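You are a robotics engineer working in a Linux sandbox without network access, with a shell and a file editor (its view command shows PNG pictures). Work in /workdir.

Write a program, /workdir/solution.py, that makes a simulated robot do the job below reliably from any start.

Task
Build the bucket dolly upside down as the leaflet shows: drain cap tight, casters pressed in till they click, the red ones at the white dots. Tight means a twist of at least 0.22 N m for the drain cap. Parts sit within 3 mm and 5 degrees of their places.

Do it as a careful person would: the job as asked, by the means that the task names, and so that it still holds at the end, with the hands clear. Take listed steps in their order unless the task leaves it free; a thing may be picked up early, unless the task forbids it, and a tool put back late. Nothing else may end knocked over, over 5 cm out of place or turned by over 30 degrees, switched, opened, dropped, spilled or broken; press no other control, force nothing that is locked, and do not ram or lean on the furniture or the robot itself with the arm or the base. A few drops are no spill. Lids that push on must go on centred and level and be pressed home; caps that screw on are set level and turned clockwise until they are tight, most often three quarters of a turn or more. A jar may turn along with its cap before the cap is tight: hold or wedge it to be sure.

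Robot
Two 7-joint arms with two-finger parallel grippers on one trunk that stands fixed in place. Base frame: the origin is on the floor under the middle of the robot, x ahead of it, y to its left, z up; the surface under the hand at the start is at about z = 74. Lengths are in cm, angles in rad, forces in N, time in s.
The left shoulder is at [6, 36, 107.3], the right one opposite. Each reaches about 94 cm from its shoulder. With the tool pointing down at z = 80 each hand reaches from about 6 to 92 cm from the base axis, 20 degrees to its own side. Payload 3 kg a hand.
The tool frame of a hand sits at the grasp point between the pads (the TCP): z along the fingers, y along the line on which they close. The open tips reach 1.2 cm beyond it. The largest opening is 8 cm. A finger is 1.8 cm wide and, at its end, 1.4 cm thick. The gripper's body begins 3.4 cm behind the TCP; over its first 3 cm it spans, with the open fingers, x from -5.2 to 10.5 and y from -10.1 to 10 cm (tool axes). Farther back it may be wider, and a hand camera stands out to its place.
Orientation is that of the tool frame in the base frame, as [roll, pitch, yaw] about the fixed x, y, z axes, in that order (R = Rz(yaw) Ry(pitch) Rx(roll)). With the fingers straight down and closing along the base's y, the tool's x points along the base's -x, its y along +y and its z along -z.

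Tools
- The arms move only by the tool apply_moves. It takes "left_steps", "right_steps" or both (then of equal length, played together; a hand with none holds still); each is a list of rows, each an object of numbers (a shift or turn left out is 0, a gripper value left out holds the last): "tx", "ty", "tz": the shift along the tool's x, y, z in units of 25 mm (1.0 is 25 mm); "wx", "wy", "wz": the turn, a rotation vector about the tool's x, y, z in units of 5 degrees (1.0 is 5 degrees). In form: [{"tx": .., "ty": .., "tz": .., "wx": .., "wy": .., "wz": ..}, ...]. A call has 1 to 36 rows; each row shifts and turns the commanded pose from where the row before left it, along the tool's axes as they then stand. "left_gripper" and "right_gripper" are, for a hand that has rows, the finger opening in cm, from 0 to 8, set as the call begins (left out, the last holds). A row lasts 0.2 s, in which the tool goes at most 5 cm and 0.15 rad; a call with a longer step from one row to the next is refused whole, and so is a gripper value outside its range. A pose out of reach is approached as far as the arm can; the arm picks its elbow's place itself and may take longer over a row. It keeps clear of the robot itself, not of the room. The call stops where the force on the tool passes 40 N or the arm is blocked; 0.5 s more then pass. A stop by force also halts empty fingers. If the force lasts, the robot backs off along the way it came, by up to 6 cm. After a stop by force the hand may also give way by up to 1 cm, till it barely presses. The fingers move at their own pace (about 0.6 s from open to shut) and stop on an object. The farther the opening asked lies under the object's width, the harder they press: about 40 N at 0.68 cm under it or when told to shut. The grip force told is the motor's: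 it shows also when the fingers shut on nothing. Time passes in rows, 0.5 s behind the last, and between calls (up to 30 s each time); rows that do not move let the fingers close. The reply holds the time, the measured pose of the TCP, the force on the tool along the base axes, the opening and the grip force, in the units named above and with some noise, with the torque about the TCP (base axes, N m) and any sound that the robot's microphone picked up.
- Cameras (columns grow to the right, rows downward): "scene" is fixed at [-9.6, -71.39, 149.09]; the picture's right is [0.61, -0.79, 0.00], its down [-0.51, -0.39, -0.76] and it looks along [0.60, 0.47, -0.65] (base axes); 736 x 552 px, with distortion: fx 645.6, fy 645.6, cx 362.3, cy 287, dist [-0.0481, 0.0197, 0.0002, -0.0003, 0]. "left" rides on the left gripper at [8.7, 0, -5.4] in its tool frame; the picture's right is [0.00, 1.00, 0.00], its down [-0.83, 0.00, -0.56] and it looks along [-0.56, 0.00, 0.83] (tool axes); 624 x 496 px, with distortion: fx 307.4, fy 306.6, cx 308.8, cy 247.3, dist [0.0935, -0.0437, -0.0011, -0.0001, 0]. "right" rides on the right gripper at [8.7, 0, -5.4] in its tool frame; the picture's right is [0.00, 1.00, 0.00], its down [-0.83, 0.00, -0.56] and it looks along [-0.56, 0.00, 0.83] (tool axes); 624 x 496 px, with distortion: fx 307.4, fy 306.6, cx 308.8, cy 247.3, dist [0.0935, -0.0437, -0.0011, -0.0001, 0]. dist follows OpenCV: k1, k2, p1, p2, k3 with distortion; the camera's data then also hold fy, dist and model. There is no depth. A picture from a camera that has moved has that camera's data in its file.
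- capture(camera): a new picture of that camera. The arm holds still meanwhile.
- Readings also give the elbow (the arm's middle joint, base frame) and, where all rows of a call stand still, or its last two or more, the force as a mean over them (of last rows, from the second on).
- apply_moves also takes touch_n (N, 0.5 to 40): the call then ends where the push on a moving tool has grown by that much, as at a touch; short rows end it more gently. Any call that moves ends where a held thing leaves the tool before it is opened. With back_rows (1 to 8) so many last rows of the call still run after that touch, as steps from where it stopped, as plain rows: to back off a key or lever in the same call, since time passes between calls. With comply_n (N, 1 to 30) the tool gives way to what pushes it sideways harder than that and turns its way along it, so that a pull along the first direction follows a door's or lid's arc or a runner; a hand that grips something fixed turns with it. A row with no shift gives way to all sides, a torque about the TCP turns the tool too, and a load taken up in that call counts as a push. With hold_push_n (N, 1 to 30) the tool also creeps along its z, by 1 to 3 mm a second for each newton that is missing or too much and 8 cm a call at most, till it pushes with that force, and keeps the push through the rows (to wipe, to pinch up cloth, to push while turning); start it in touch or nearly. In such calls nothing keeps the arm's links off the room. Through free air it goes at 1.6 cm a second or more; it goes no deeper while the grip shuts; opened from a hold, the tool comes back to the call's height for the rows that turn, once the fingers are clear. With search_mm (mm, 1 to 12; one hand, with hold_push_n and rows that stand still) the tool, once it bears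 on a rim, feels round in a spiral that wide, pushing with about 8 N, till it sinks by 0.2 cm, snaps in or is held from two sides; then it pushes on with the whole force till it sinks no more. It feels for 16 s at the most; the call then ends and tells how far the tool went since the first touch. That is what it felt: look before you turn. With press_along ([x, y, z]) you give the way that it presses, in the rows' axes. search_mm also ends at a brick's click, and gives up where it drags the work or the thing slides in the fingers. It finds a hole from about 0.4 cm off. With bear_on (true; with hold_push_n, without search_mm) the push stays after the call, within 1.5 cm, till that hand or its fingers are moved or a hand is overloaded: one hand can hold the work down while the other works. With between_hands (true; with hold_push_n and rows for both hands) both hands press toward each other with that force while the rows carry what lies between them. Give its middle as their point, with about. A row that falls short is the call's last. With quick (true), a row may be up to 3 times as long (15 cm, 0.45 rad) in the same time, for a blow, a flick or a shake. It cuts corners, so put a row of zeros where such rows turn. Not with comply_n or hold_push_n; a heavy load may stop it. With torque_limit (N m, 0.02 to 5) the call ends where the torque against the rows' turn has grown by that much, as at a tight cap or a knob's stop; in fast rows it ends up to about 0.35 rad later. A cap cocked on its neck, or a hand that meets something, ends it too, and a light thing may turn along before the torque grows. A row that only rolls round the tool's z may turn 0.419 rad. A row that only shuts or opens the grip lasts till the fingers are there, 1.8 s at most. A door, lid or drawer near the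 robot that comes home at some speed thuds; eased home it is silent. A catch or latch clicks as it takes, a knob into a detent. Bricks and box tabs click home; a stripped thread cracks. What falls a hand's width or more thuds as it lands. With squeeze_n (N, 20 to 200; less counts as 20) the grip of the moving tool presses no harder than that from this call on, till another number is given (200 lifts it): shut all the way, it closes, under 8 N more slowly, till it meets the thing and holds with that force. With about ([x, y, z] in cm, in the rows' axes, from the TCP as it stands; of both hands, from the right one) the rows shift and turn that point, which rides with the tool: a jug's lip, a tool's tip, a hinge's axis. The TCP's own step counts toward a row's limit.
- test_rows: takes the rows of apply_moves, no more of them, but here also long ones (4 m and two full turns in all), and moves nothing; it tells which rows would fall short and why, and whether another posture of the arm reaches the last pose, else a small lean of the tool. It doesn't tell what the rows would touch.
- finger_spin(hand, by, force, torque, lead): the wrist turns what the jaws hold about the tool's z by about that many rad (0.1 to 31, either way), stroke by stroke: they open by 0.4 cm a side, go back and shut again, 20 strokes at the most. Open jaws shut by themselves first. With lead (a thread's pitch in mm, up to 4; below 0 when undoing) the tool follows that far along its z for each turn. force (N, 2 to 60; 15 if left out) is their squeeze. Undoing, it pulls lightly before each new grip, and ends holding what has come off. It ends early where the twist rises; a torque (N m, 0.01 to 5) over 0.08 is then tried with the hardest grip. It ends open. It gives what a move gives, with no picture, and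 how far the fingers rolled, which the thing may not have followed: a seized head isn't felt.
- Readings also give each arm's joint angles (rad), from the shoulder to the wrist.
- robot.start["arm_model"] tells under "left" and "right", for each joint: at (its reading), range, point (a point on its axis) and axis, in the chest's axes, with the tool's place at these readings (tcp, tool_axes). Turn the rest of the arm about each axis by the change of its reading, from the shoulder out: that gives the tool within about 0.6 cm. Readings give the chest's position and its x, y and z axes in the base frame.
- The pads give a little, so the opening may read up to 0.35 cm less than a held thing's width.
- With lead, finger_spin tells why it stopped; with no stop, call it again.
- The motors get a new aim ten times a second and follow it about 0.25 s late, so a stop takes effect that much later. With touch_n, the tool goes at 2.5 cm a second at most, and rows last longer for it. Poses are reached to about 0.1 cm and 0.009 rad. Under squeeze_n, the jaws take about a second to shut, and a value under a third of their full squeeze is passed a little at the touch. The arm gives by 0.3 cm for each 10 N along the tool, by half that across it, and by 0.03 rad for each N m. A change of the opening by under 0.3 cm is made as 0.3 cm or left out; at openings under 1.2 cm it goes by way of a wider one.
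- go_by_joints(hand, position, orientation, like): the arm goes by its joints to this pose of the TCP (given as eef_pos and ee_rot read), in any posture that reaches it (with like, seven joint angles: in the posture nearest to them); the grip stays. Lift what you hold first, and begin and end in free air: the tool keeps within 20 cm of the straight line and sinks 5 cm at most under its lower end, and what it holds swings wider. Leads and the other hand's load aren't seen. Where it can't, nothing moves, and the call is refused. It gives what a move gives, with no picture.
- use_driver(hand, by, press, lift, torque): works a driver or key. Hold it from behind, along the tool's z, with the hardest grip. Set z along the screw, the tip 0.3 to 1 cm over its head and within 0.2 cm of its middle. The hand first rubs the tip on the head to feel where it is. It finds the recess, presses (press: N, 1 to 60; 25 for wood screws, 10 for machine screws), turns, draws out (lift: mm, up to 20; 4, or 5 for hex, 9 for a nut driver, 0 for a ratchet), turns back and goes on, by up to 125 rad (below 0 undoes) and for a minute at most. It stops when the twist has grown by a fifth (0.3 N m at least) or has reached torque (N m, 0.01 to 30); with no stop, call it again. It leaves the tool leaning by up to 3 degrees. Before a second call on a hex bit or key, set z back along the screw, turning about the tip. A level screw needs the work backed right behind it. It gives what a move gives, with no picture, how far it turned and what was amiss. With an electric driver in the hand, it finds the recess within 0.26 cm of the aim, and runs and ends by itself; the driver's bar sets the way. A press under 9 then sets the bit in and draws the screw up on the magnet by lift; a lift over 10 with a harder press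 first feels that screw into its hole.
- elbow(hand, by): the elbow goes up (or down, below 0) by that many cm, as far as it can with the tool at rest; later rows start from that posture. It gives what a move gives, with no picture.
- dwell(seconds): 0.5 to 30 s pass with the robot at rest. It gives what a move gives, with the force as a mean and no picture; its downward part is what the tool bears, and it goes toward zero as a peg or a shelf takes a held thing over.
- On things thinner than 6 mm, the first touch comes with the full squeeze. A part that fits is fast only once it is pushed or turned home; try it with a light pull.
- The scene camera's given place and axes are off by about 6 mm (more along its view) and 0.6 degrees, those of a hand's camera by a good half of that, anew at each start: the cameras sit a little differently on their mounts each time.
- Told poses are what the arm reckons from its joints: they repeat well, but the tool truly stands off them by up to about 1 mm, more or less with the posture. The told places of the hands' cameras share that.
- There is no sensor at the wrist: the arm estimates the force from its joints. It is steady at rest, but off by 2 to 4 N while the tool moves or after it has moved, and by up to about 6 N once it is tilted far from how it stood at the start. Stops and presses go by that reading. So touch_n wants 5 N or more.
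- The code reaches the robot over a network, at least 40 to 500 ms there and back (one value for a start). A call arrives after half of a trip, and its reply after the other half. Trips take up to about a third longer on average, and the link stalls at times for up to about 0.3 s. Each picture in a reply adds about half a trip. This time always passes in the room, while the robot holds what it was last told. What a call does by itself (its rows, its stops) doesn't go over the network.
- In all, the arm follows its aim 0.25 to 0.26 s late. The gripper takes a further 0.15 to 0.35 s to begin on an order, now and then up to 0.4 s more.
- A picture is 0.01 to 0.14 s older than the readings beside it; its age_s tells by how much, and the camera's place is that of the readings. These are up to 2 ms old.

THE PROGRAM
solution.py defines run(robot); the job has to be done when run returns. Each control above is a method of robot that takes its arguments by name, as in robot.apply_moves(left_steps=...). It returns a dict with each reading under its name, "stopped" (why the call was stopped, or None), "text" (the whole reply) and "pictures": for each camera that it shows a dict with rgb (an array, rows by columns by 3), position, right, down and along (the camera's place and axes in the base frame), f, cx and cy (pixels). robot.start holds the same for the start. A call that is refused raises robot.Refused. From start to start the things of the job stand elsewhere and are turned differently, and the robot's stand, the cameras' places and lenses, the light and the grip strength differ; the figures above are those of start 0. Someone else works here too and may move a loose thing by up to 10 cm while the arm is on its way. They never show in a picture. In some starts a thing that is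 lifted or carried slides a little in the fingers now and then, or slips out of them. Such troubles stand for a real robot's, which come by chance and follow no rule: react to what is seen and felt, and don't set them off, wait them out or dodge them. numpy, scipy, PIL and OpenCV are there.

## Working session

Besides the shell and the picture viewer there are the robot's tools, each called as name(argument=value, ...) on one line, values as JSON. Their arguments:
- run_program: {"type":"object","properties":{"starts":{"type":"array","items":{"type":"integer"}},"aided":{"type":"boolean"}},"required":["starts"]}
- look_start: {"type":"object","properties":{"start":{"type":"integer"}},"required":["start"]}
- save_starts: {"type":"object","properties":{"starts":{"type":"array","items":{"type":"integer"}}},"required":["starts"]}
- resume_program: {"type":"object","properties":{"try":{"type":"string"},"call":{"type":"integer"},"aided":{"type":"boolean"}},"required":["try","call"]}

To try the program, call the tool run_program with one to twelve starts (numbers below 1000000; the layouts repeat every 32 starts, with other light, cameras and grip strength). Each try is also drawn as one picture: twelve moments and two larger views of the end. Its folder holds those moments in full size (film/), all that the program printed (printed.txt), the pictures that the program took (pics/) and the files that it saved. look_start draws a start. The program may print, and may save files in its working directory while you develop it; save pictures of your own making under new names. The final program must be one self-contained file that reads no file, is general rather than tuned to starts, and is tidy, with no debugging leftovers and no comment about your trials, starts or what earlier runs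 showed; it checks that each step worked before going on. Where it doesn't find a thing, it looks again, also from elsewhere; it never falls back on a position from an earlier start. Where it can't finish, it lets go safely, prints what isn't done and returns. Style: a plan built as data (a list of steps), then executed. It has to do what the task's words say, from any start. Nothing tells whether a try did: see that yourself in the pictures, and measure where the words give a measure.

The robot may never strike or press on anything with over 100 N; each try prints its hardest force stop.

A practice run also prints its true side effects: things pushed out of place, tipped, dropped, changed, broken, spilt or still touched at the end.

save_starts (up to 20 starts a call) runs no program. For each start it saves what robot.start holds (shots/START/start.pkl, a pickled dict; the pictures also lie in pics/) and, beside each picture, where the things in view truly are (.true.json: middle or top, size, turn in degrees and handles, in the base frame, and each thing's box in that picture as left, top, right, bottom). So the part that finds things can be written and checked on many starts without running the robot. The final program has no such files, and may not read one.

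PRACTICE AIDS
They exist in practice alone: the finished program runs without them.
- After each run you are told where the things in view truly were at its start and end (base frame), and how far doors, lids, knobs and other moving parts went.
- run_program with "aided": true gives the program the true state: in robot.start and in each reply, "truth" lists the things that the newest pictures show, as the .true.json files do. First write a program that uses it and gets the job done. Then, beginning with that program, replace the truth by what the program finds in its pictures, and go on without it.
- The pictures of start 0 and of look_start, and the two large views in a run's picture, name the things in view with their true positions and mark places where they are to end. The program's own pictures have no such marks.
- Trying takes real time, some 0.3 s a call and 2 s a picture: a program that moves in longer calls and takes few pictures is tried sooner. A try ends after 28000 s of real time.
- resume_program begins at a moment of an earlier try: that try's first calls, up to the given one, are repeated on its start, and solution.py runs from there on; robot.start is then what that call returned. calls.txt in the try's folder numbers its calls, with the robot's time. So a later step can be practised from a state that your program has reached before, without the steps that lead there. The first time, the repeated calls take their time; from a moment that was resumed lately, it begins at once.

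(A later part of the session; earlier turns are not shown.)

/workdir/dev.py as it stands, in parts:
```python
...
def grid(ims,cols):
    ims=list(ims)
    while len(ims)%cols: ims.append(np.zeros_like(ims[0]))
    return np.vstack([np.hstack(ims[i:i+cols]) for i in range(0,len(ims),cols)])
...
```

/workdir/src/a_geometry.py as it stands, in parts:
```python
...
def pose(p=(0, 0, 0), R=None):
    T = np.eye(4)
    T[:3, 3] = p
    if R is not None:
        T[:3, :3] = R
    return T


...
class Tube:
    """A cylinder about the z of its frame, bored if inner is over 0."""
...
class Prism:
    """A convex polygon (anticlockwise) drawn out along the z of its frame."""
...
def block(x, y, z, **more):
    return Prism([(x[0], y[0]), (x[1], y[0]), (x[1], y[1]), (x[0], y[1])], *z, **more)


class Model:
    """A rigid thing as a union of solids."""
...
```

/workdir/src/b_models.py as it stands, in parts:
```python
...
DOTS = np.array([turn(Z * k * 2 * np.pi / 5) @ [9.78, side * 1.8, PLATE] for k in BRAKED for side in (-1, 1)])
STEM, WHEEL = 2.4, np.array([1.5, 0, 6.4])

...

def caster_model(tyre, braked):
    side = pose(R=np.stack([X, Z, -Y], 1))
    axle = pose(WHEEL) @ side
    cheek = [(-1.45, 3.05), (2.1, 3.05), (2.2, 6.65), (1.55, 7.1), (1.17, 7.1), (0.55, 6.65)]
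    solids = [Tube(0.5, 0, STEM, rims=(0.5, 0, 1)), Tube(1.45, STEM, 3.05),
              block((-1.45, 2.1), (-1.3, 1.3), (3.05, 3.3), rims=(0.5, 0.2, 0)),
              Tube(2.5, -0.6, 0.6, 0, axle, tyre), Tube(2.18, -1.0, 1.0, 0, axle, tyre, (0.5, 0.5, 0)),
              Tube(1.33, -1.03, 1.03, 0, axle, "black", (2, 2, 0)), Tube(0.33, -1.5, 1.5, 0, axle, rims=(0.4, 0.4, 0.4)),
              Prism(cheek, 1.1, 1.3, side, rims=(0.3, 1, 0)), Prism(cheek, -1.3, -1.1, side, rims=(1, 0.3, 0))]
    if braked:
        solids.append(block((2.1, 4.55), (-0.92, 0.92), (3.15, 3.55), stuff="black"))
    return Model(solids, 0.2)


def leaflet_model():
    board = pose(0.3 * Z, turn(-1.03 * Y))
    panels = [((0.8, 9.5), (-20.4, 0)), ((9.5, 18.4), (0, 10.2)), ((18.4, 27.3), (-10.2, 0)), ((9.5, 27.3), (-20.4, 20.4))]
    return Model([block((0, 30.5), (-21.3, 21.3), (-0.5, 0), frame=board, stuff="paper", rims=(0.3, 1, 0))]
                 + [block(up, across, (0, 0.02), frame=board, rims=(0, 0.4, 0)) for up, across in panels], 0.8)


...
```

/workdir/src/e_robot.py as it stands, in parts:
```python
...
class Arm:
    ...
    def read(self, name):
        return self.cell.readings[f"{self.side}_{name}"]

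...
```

View /workdir/tmp/a.png

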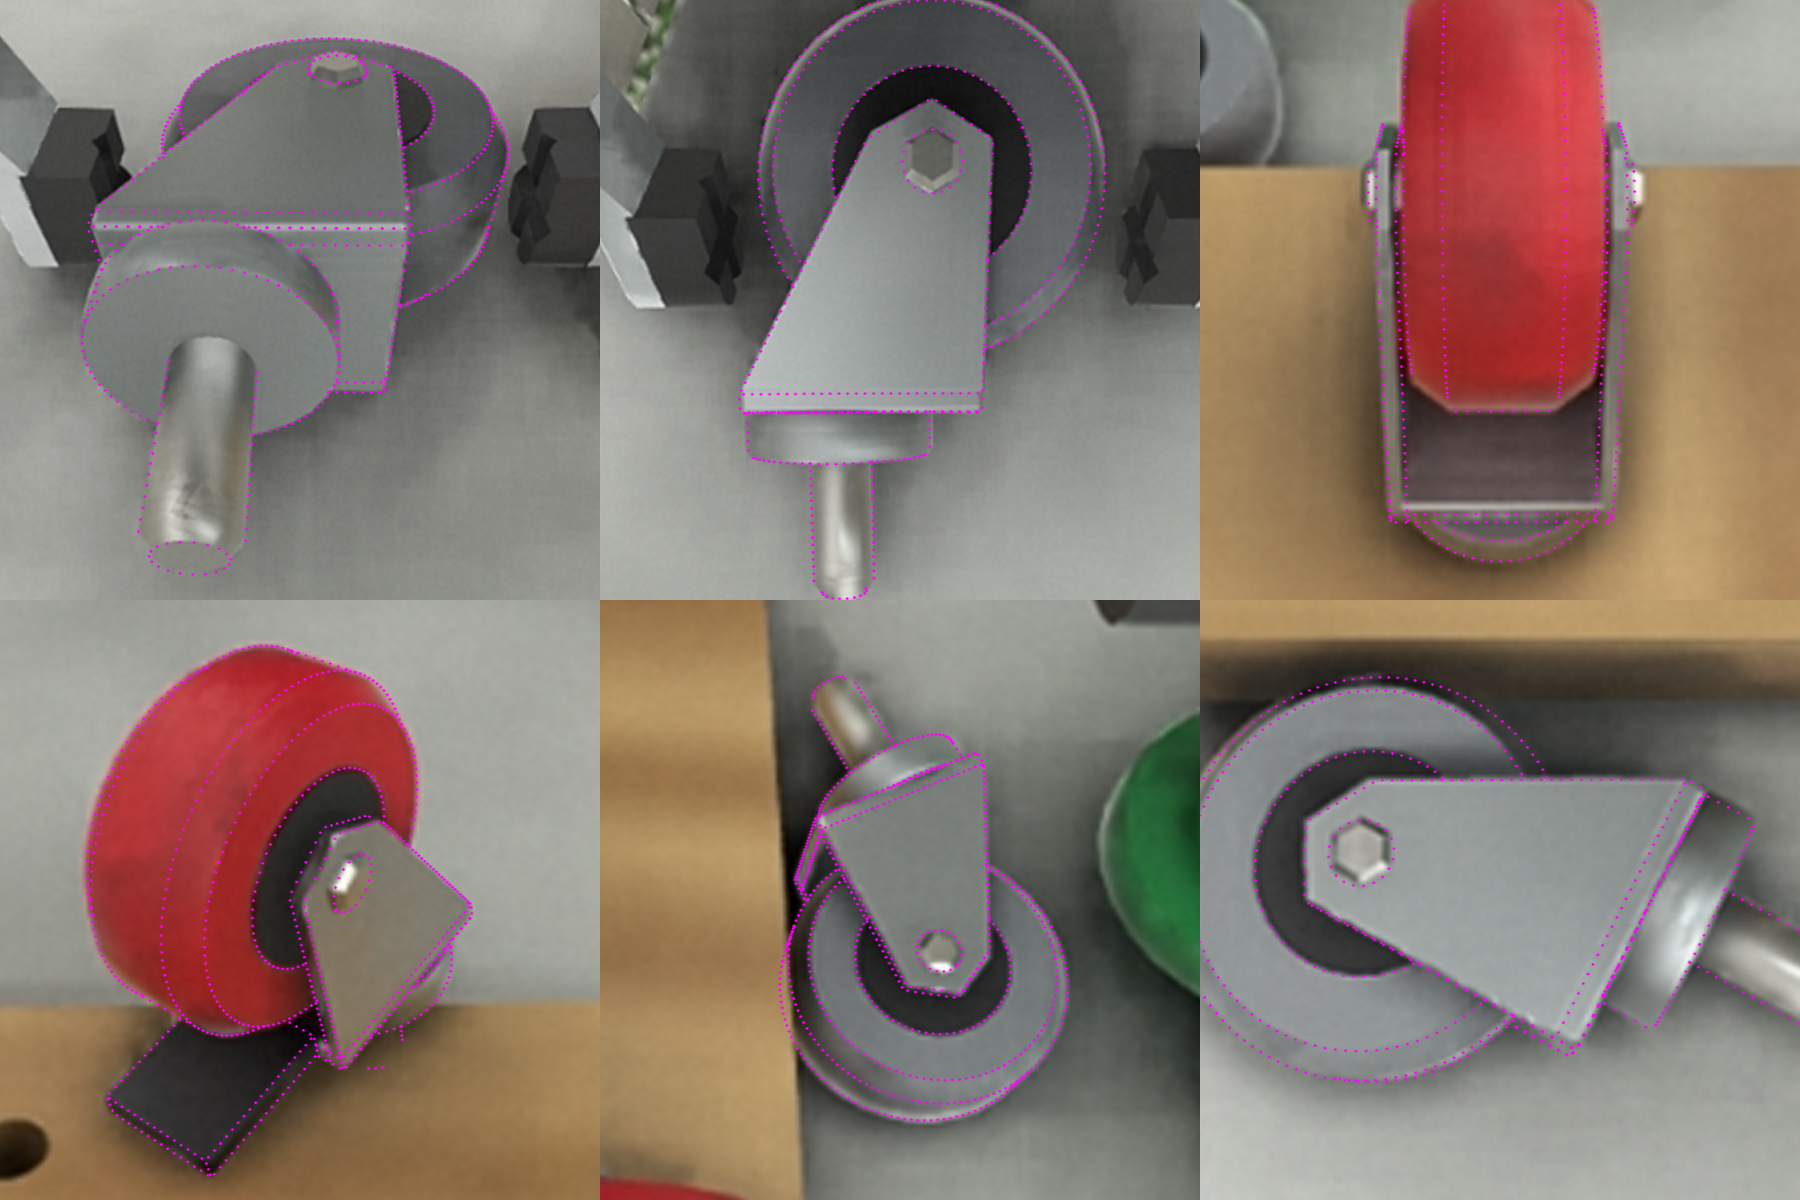

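```bash
cd /workdir; python3 - <<'EOF'
s=open('src/b_models.py').read()
a=s.index('def caster_model');b=s.index('def leaflet_model')
s=s[:a]+'''def caster_model(tyre, braked):
    side = pose(R=np.stack([X, Z, -Y], 1))
    axle = pose(WHEEL) @ side
    cheek = [(-1.21, 3.11), (2.17, 3.11), (2.28, 6.7), (1.49, 7.21), (0.63, 6.7), (-1.21, 3.38)]
    solids = [Tube(0.37, 0, 0.15, rims=(1, 0, 0)), Tube(0.5, 0.15, STEM, rims=(0, 0, 1)), Tube(1.46, STEM, 3.11),
              block((-1.21, 2.17), (-1.38, 1.38), (3.11, 3.38), rims=(0.7, 0.2, 0)),
              Tube(2.5, -0.59, 0.59, 0, axle, tyre), Tube(2.19, -0.98, 0.98, 0, axle, tyre, (0.5, 0.5, 0)),
              Tube(1.37, -1.01, 1.01, 0, axle, "black", (2, 2, 0)), Tube(0.39, -1.5, 1.5, 0, axle, rims=(0.4, 0.4, 0.4)),
              Prism(cheek, 1.16, 1.38, side, rims=(0.3, 1, 0)), Prism(cheek, -1.38, -1.16, side, rims=(1, 0.3, 0))]
    if braked:
        solids.append(block((2.17, 4.54), (-0.93, 0.93), (3.18, 3.6), stuff="black"))
    return Model(solids, 0.2)


'''+s[b:]
s=s.replace("np.array([1.5, 0, 6.4])","np.array([1.49, 0, 6.39])")
open('src/b_models.py','w').write(s)
EOF
cat > tmp/s1.py <<'EOF'
import sys; sys.path.insert(0,'.')
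from dev import *
S=pickle.load(open(f'runs/005_start{sys.argv[1]}/shots.pkl','rb'))
cv2.imwrite('tmp/a.png',grid([cv2.resize(s['pic']['rgb'][::-1,::-1,::-1],None,fx=.75,fy=.75,interpolation=cv2.INTER_AREA) for s in [S[i] for i in(1,2,5,6,0,3,4,7)]],4))
EOF
python3 tmp/s1.py 4
```

```text
(no output)
```

View /workdir/tmp/a.png

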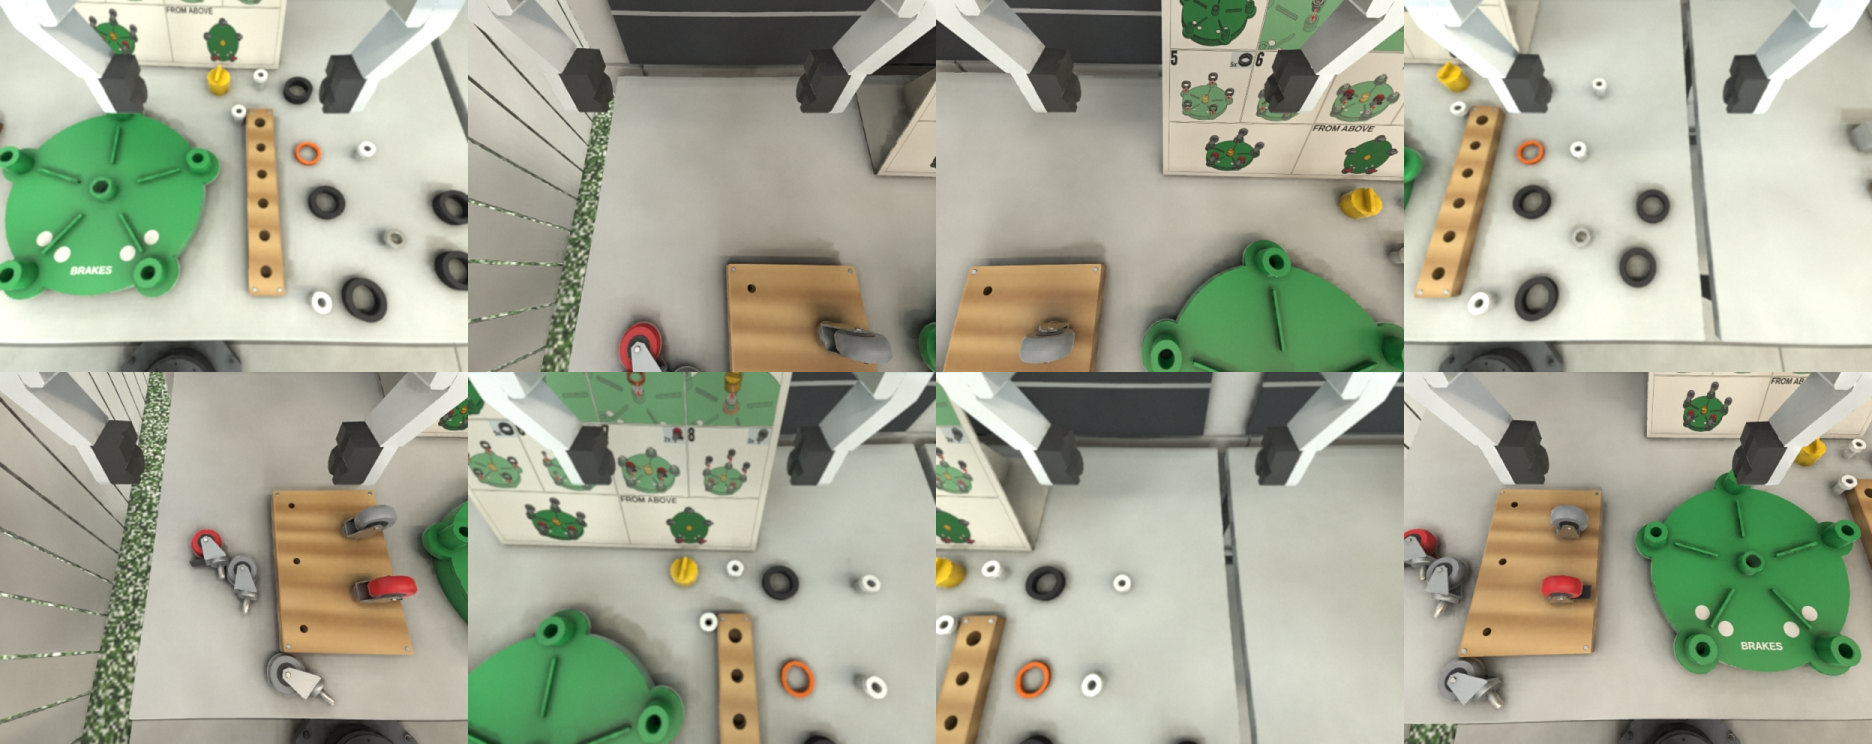

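```bash
cd /workdir && ls && ls src tmp runs
```

```text
dev.py
geo.py
lib0.py
mkexp.sh
pics
runs
shots
solution.py
src
start0
tmp
runs:
003_start0
004_start0
005_start0
005_start1
005_start10
005_start11
005_start2
005_start3
005_start4
005_start5
005_start6
005_start7
005_start8
005_start9
006_start0
007_start0
008_start0
009_start0
010_start0
011_start0
012_start0
013_start0
014_start0

src:
a_geometry.py
b_models.py
c_vision.py
d_search.py
e_robot.py

tmp:
C0.pkl
C0_0.98.pkl
C0_0.985.pkl
C0_0.99.pkl
C0_0.995.pkl
C0_1.0.pkl
a.png
b.png
base.py
base2.py
c.py
c2.py
c3.py
cast.py
col.py
exp1.py
exp2.py
exp3.py
exp4.py
exp5.py
exp6.py
exp7.py
exp8.py
expbase.py
f.py
find.py
g.py
known0.pkl
known1.pkl
known10.pkl
known11.pkl
known2.pkl
known3.pkl
known4.pkl
known5.pkl
known6.pkl
known7.pkl
known8.pkl
known9.pkl
m.py
mont.py
o1
o2
parts.py
post.py
s1.py
scene_0.png
scene_12.png
scene_16.png
scene_20.png
scene_24.png
scene_28.png
scene_4.png
scene_8.png
sh.py
tr.py
```

```bash
cd /workdir && cat src/a_geometry.py src/b_models.py
```

```text
import itertools
from dataclasses import dataclass, field

import cv2
import numpy as np
from scipy import ndimage
from scipy.spatial.transform import Rotation

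# ------------------------------------------------------------------ poses (4 x 4, lengths in cm)

X, Y, Z = np.eye(3)


def unit(v):
    v = np.asarray(v, float)
    return v / np.maximum(np.linalg.norm(v, axis=-1, keepdims=True), 1e-12)


def turn(vector):
    return Rotation.from_rotvec(vector).as_matrix()


def turn_vector(R):
    return Rotation.from_matrix(R).as_rotvec()


def pose(p=(0, 0, 0), R=None):
    T = np.eye(4)
    T[:3, 3] = p
    if R is not None:
        T[:3, :3] = R
    return T


def inverse(T):
    return pose(-T[:3, :3].T @ T[:3, 3], T[:3, :3].T)


def apply(T, points):
    return np.asarray(points, float) @ T[:3, :3].T + T[:3, 3]


def shifted(T, by):
    return pose(T[:3, 3] + by, T[:3, :3])


def angle_between(a, b):
    return float(np.arccos(np.clip(unit(a) @ unit(b), -1, 1)))


def aligning(a, b):
    """The smallest rotation that takes direction a to direction b."""
    axis = np.cross(a, b)
    if np.linalg.norm(axis) < 1e-6:
        axis = np.cross(a, X if abs(a[0]) < 0.9 else Y)
    return turn(unit(axis) * angle_between(a, b))


def around(count):
    a = np.arange(count) * 2 * np.pi / count
    return np.stack([np.cos(a), np.sin(a), 0 * a], 1)


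# ------------------------------------------------------------------ solids and models

SKIN = 0.015  # solids are taken this much smaller when they hide things, so none hides its own rim


def slab(start, way, low, high):
    """The stretch of t over which start + t * way lies between low and high."""
    way = np.where(np.abs(way) < 1e-9, 1e-9, way)
    a, b = (low - start) / way, (high - start) / way
    return np.minimum(a, b), np.maximum(a, b)


class Tube:
    """A cylinder about the z of its frame, bored if inner is over 0."""

    def __init__(self, outer, low, high, inner=0.0, frame=None, stuff=None, rims=(1, 1, 1)):
        self.outer, self.low, self.high, self.inner = outer, low, high, inner
        self.frame = pose() if frame is None else frame
        self.back = inverse(self.frame)
        self.stuff, self.rims = stuff, rims  # rims: weights of the low rim, the high rim, the sides

    def edges(self, eye, spacing):
        found = []
        for radius in filter(None, (self.outer, self.inner)):
            ring = around(max(10, int(2 * np.pi * radius / spacing)))
            for height, weight in zip((self.low, self.high), self.rims):
                if weight:
                    found.append((ring * radius + height * Z, np.cross(Z, ring), weight))
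        far = np.hypot(eye[0], eye[1])
        if far > self.outer and self.rims[2]:
            count = max(1, int((self.high - self.low) / spacing))
            heights = self.low + (np.arange(count) + 0.5) / count * (self.high - self.low)
            for side in (-1, 1):
                a = np.arctan2(eye[1], eye[0]) + side * np.arccos(self.outer / far)
                foot = self.outer * np.array([np.cos(a), np.sin(a), 0])
                found.append((foot + heights[:, None] * Z, np.tile(Z, (count, 1)), self.rims[2]))
        return found

    def crossed(self, start, way):
        """How long the rays run inside the solid."""
        a = np.maximum(way[:, 0] ** 2 + way[:, 1] ** 2, 1e-12)
        middle = -(start[:, 0] * way[:, 0] + start[:, 1] * way[:, 1]) / a
        closest = start[:, 0] ** 2 + start[:, 1] ** 2 - a * middle ** 2
        first, last = slab(start[:, 2], way[:, 2], self.low + SKIN, self.high - SKIN)
        first = np.maximum(first, 0)

        def within(radius):
            half = np.sqrt(np.maximum(radius ** 2 - closest, 0) / a)
            return np.maximum(np.minimum(last, middle + half) - np.maximum(first, middle - half), 0)

        return within(self.outer - SKIN) - (within(self.inner + SKIN) if self.inner else 0)

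    def distance(self, p):
        r = np.hypot(p[..., 0], p[..., 1])
        side = np.maximum(r - self.outer, self.inner - r) if self.inner else r - self.outer
        return box_distance(side, np.maximum(self.low - p[..., 2], p[..., 2] - self.high))

    def hull(self):
        return np.vstack([around(20) * self.outer + h * Z for h in (self.low, self.high)])

    def surface(self, spacing):
        found = []
        for radius in np.linspace(self.outer, self.inner, 2 + int((self.outer - self.inner) / spacing)):
            ring = around(max(1, int(np.ceil(2 * np.pi * radius / spacing)))) * radius
            steps = int((self.high - self.low) / spacing) if radius == self.outer else 0
            found += [ring + h * Z for h in np.linspace(self.low, self.high, 2 + steps)]
        return np.vstack(found)


class Prism:
    """A convex polygon (anticlockwise) drawn out along the z of its frame."""

    def __init__(self, corners, low, high, frame=None, stuff=None, rims=(1, 1, 1)):
        self.corners = np.c_[np.array(corners, float), np.zeros(len(corners))]
        self.low, self.high = low, high
        self.frame = pose() if frame is None else frame
        self.back = inverse(self.frame)
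        self.stuff, self.rims = stuff, rims
        self.sides = np.roll(self.corners, -1, 0) - self.corners
        self.normals = unit(np.cross(self.sides, Z))
        self.offsets = np.sum(self.normals * self.corners, 1)

    def edges(self, eye, spacing):
        found = []
        for corner, side in zip(self.corners, self.sides):
            lines = ((corner + self.low * Z, side), (corner + self.high * Z, side),
                     (corner + self.low * Z, (self.high - self.low) * Z))
            for (start, way), weight in zip(lines, self.rims):
                count = int(np.linalg.norm(way) / spacing)
                if weight and count:
                    steps = (np.arange(count)[:, None] + 0.5) / count
                    found.append((start + steps * way, np.tile(unit(way), (count, 1)), weight))
        return found

    def crossed(self, start, way):
        first, last = slab(start[:, 2], way[:, 2], self.low + SKIN, self.high - SKIN)
        enter, leave = slab(start @ self.normals.T, way @ self.normals.T, -1e4, self.offsets - SKIN)
        first = np.maximum(np.maximum(first, 0), enter.max(1))
        return np.maximum(np.minimum(last, leave.min(1)) - first, 0)

    def distance(self, p):
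        side = (p @ self.normals.T - self.offsets).max(-1)
        return box_distance(side, np.maximum(self.low - p[..., 2], p[..., 2] - self.high))

    def hull(self):
        return np.vstack([self.corners + h * Z for h in (self.low, self.high)])

    def surface(self, spacing):
        rim = np.vstack([c + s * np.linspace(0, 1, 1 + int(np.linalg.norm(s) / spacing), False)[:, None]
                         for c, s in zip(self.corners, self.sides)])
        low, high = self.corners.min(0), self.corners.max(0)
        face = np.stack(np.meshgrid(*(np.arange(low[i] + spacing / 2, high[i], spacing) for i in (0, 1)), [0]), -1)
        face = face.reshape(-1, 3)
        face = face[(face @ self.normals.T < self.offsets).all(1)]
        heights = np.linspace(self.low, self.high, 2 + int((self.high - self.low) / spacing))
        return np.vstack([rim + h * Z for h in heights] + [face + self.low * Z, face + self.high * Z])


def box_distance(a, b):
    return np.where((a > 0) & (b > 0), np.hypot(a, b), np.maximum(a, b))


def block(x, y, z, **more):
    return Prism([(x[0], y[0]), (x[1], y[0]), (x[1], y[1]), (x[0], y[1])], *z, **more)


class Model:
    """A rigid thing as a union of solids."""

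    def __init__(self, solids, spacing=0.3):
        self.solids, self.spacing = solids, spacing
        self.points = self.surface(2 * spacing)
        self.middle = (self.points.min(0) + self.points.max(0)) / 2
        self.radius = np.linalg.norm(self.points - self.middle, axis=1).max()

    def surface(self, spacing):
        return np.vstack([apply(s.frame, s.surface(spacing)) for s in self.solids])

    def hides(self, points, eye):
        way = unit(eye - points)
        hidden = np.zeros(len(points), bool)
        for s in self.solids:
            hidden |= s.crossed(apply(s.back, points), way @ s.frame[:3, :3]) > SKIN
        return hidden

    def distance(self, points):
        return np.min([s.distance(apply(s.back, points)) for s in self.solids], 0)

    def outline(self, eye, coarse=1.0):
        """Points, tangents and weights of the edges that show from the eye (in the model's frame)."""
        found = [(apply(s.frame, p), t @ s.frame[:3, :3].T, np.full(len(p), w, float))
                 for s in self.solids for p, t, w in s.edges(apply(s.back, eye), self.spacing * coarse)]
        points, tangents, weights = (np.concatenate(column) for column in zip(*found))
        shown = ~self.hides(points, eye) & (np.abs(np.sum(unit(eye - points) * tangents, 1)) < 0.95)
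        return points[shown], tangents[shown], weights[shown]


# ------------------------------------------------------------------ the gripper (in the tool's frame)

CAMERA = np.array([8.7, 0, -5.4])
CAMERA_LEAN = 0.596  # between the tool's z and the camera's view
PAD = 0.3  # the pads' middle lies this far beyond the TCP
DOWN = np.diag([-1.0, 1.0, -1.0])


def finger_model(opening, margin=0.0):
    g, m = opening / 2, margin
    solids = []
    for side in (1, -1):
        frame = pose(R=np.stack([side * Y, Z, side * X], 1))
        tip = [(g - m, -0.6 - m), (g + 1.45 + m, -0.6 - m), (g + 1.4 + m, 1.15 + m), (g - m, 1.15 + m)]
        link = [(g + 1.7 - m, -2.3), (g + 2.65 + m, -2.3), (g + 1.5 + m, -0.6), (g + 0.8 - m, -0.6)]
        solids += [Prism(tip, -0.9 - m, 0.9 + m, frame), Prism(link, -1.0 - m, 1.0 + m, frame),
                   block((g + 1.0 - m, g + 2.65 + m), (-3.6, -2.3), (-1.05 - m, 1.05 + m), frame=frame)]
    return Model(solids, 0.25)


HAND = Model([
    block((-2.4, 2.4), (-10.2, 10.2), (-11, -3.4)),
    block((-3.2, 3.2), (-4, 4), (-11, -6)),
    block((-5.3, -2.4), (-1.7, 1.7), (-8.2, -4.3)),
    block((2.4, 7.5), (-0.6, 0.6), (-10, -6.5)),
    block((7.3, 11.5), (-1.5, 1.5), (-8.4, -4.4)),
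    Tube(8.9, -16, -11.2),
    Tube(6.0, -27, -16),
], 0.7)

# ------------------------------------------------------------------ the things (z up, origin under their middle)

PLATE, SOCKET_TOP, SPIGOT_TOP = 3.45, 6.2, 5.55
SOCKETS = 14.2 * around(5)
BRAKED = (2, 3)  # the sockets with the white dots
DOTS = np.array([turn(Z * k * 2 * np.pi / 5) @ [9.78, side * 1.8, PLATE] for k in BRAKED for side in (-1, 1)])
STEM, WHEEL = 2.4, np.array([1.49, 0, 6.39])


def base_model():
    solids = [Tube(14.05, 0, PLATE, stuff="green", rims=(0, 1, 0)),
              Tube(1.52, PLATE, SPIGOT_TOP, 0.99, rims=(0, 1, 0.5))]
    for k, socket in enumerate(SOCKETS):
        solids += [Tube(1.695, PLATE, SOCKET_TOP, 0.835, pose(socket), rims=(0, 1, 1)),
                   Tube(2.93, PLATE - 1, PLATE - 0.01, 0, pose(socket), rims=(0, 1, 0)),
                   block((4.45, 11), (-0.19, 0.19), (PLATE, PLATE + 0.76), frame=pose(R=turn(Z * k * 2 * np.pi / 5)),
                         rims=(0, 0.3, 0))]
    return Model(solids + [Tube(1.0, 0, 0.02, 0, pose(dot), rims=(0, 2, 0)) for dot in DOTS])


def flanged_model(flange, body, bore, under, height, stuff):
    return Model([Tube(flange, under, height, bore, stuff=stuff, rims=(0.6, 1, 1)),
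                  Tube(body, 0, under, bore, rims=(0.3, 0, 1))], 0.15)


def caster_model(tyre, braked):
    side = pose(R=np.stack([X, Z, -Y], 1))
    axle = pose(WHEEL) @ side
    cheek = [(-1.21, 3.11), (2.17, 3.11), (2.28, 6.7), (1.49, 7.21), (0.63, 6.7), (-1.21, 3.38)]
    solids = [Tube(0.37, 0, 0.15, rims=(1, 0, 0)), Tube(0.5, 0.15, STEM, rims=(0, 0, 1)), Tube(1.46, STEM, 3.11),
              block((-1.21, 2.17), (-1.38, 1.38), (3.11, 3.38), rims=(0.7, 0.2, 0)),
              Tube(2.5, -0.59, 0.59, 0, axle, tyre), Tube(2.19, -0.98, 0.98, 0, axle, tyre, (0.5, 0.5, 0)),
              Tube(1.37, -1.01, 1.01, 0, axle, "black", (2, 2, 0)), Tube(0.39, -1.5, 1.5, 0, axle, rims=(0.4, 0.4, 0.4)),
              Prism(cheek, 1.16, 1.38, side, rims=(0.3, 1, 0)), Prism(cheek, -1.38, -1.16, side, rims=(1, 0.3, 0))]
    if braked:
        solids.append(block((2.17, 4.54), (-0.93, 0.93), (3.18, 3.6), stuff="black"))
    return Model(solids, 0.2)


def leaflet_model():
    board = pose(0.3 * Z, turn(-1.03 * Y))
    panels = [((0.8, 9.5), (-20.4, 0)), ((9.5, 18.4), (0, 10.2)), ((18.4, 27.3), (-10.2, 0)), ((9.5, 27.3), (-20.4, 20.4))]
    return Model([block((0, 30.5), (-21.3, 21.3), (-0.5, 0), frame=board, stuff="paper", rims=(0.3, 1, 0))]
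                 + [block(up, across, (0, 0.02), frame=board, rims=(0, 0.4, 0)) for up, across in panels], 0.8)


BASE = base_model()
STRAINER = flanged_model(1.3, 0.9, 0.8, 1.6, 2.3, "steel")
SLEEVE = flanged_model(1.25, 0.8, 0.54, 2.25, 3.0, "white")
GASKET = Model([Tube(2.2, 0, 0.8, 1.66, stuff="orange", rims=(0.7, 1, 1))], 0.2)
BUMPER = Model([Tube(2.7, 0, 1.6, 1.8, stuff="black")], 0.25)
CAP = Model([Tube(2.1, 0, 2.78, stuff="yellow", rims=(1, 0.7, 1)),
             block((-1.75, 1.75), (-0.28, 0.28), (2.78, 3.8), stuff="yellow", rims=(0, 0.7, 0.5))], 0.2)
RED_CASTER = caster_model("red", True)
GREY_CASTER = caster_model("tyre", False)
CASTER_RACK = Model([block((-13, 13), (-8.5, 8.5), (0, 2.8), stuff="wood", rims=(0.5, 1, 0.5))], 0.6)
SLEEVE_RACK = Model([block((-15.5, 15.5), (-2.4, 2.4), (0, 2.0), stuff="wood", rims=(0.5, 1, 0.5))], 0.6)
LEAFLET = leaflet_model()
```

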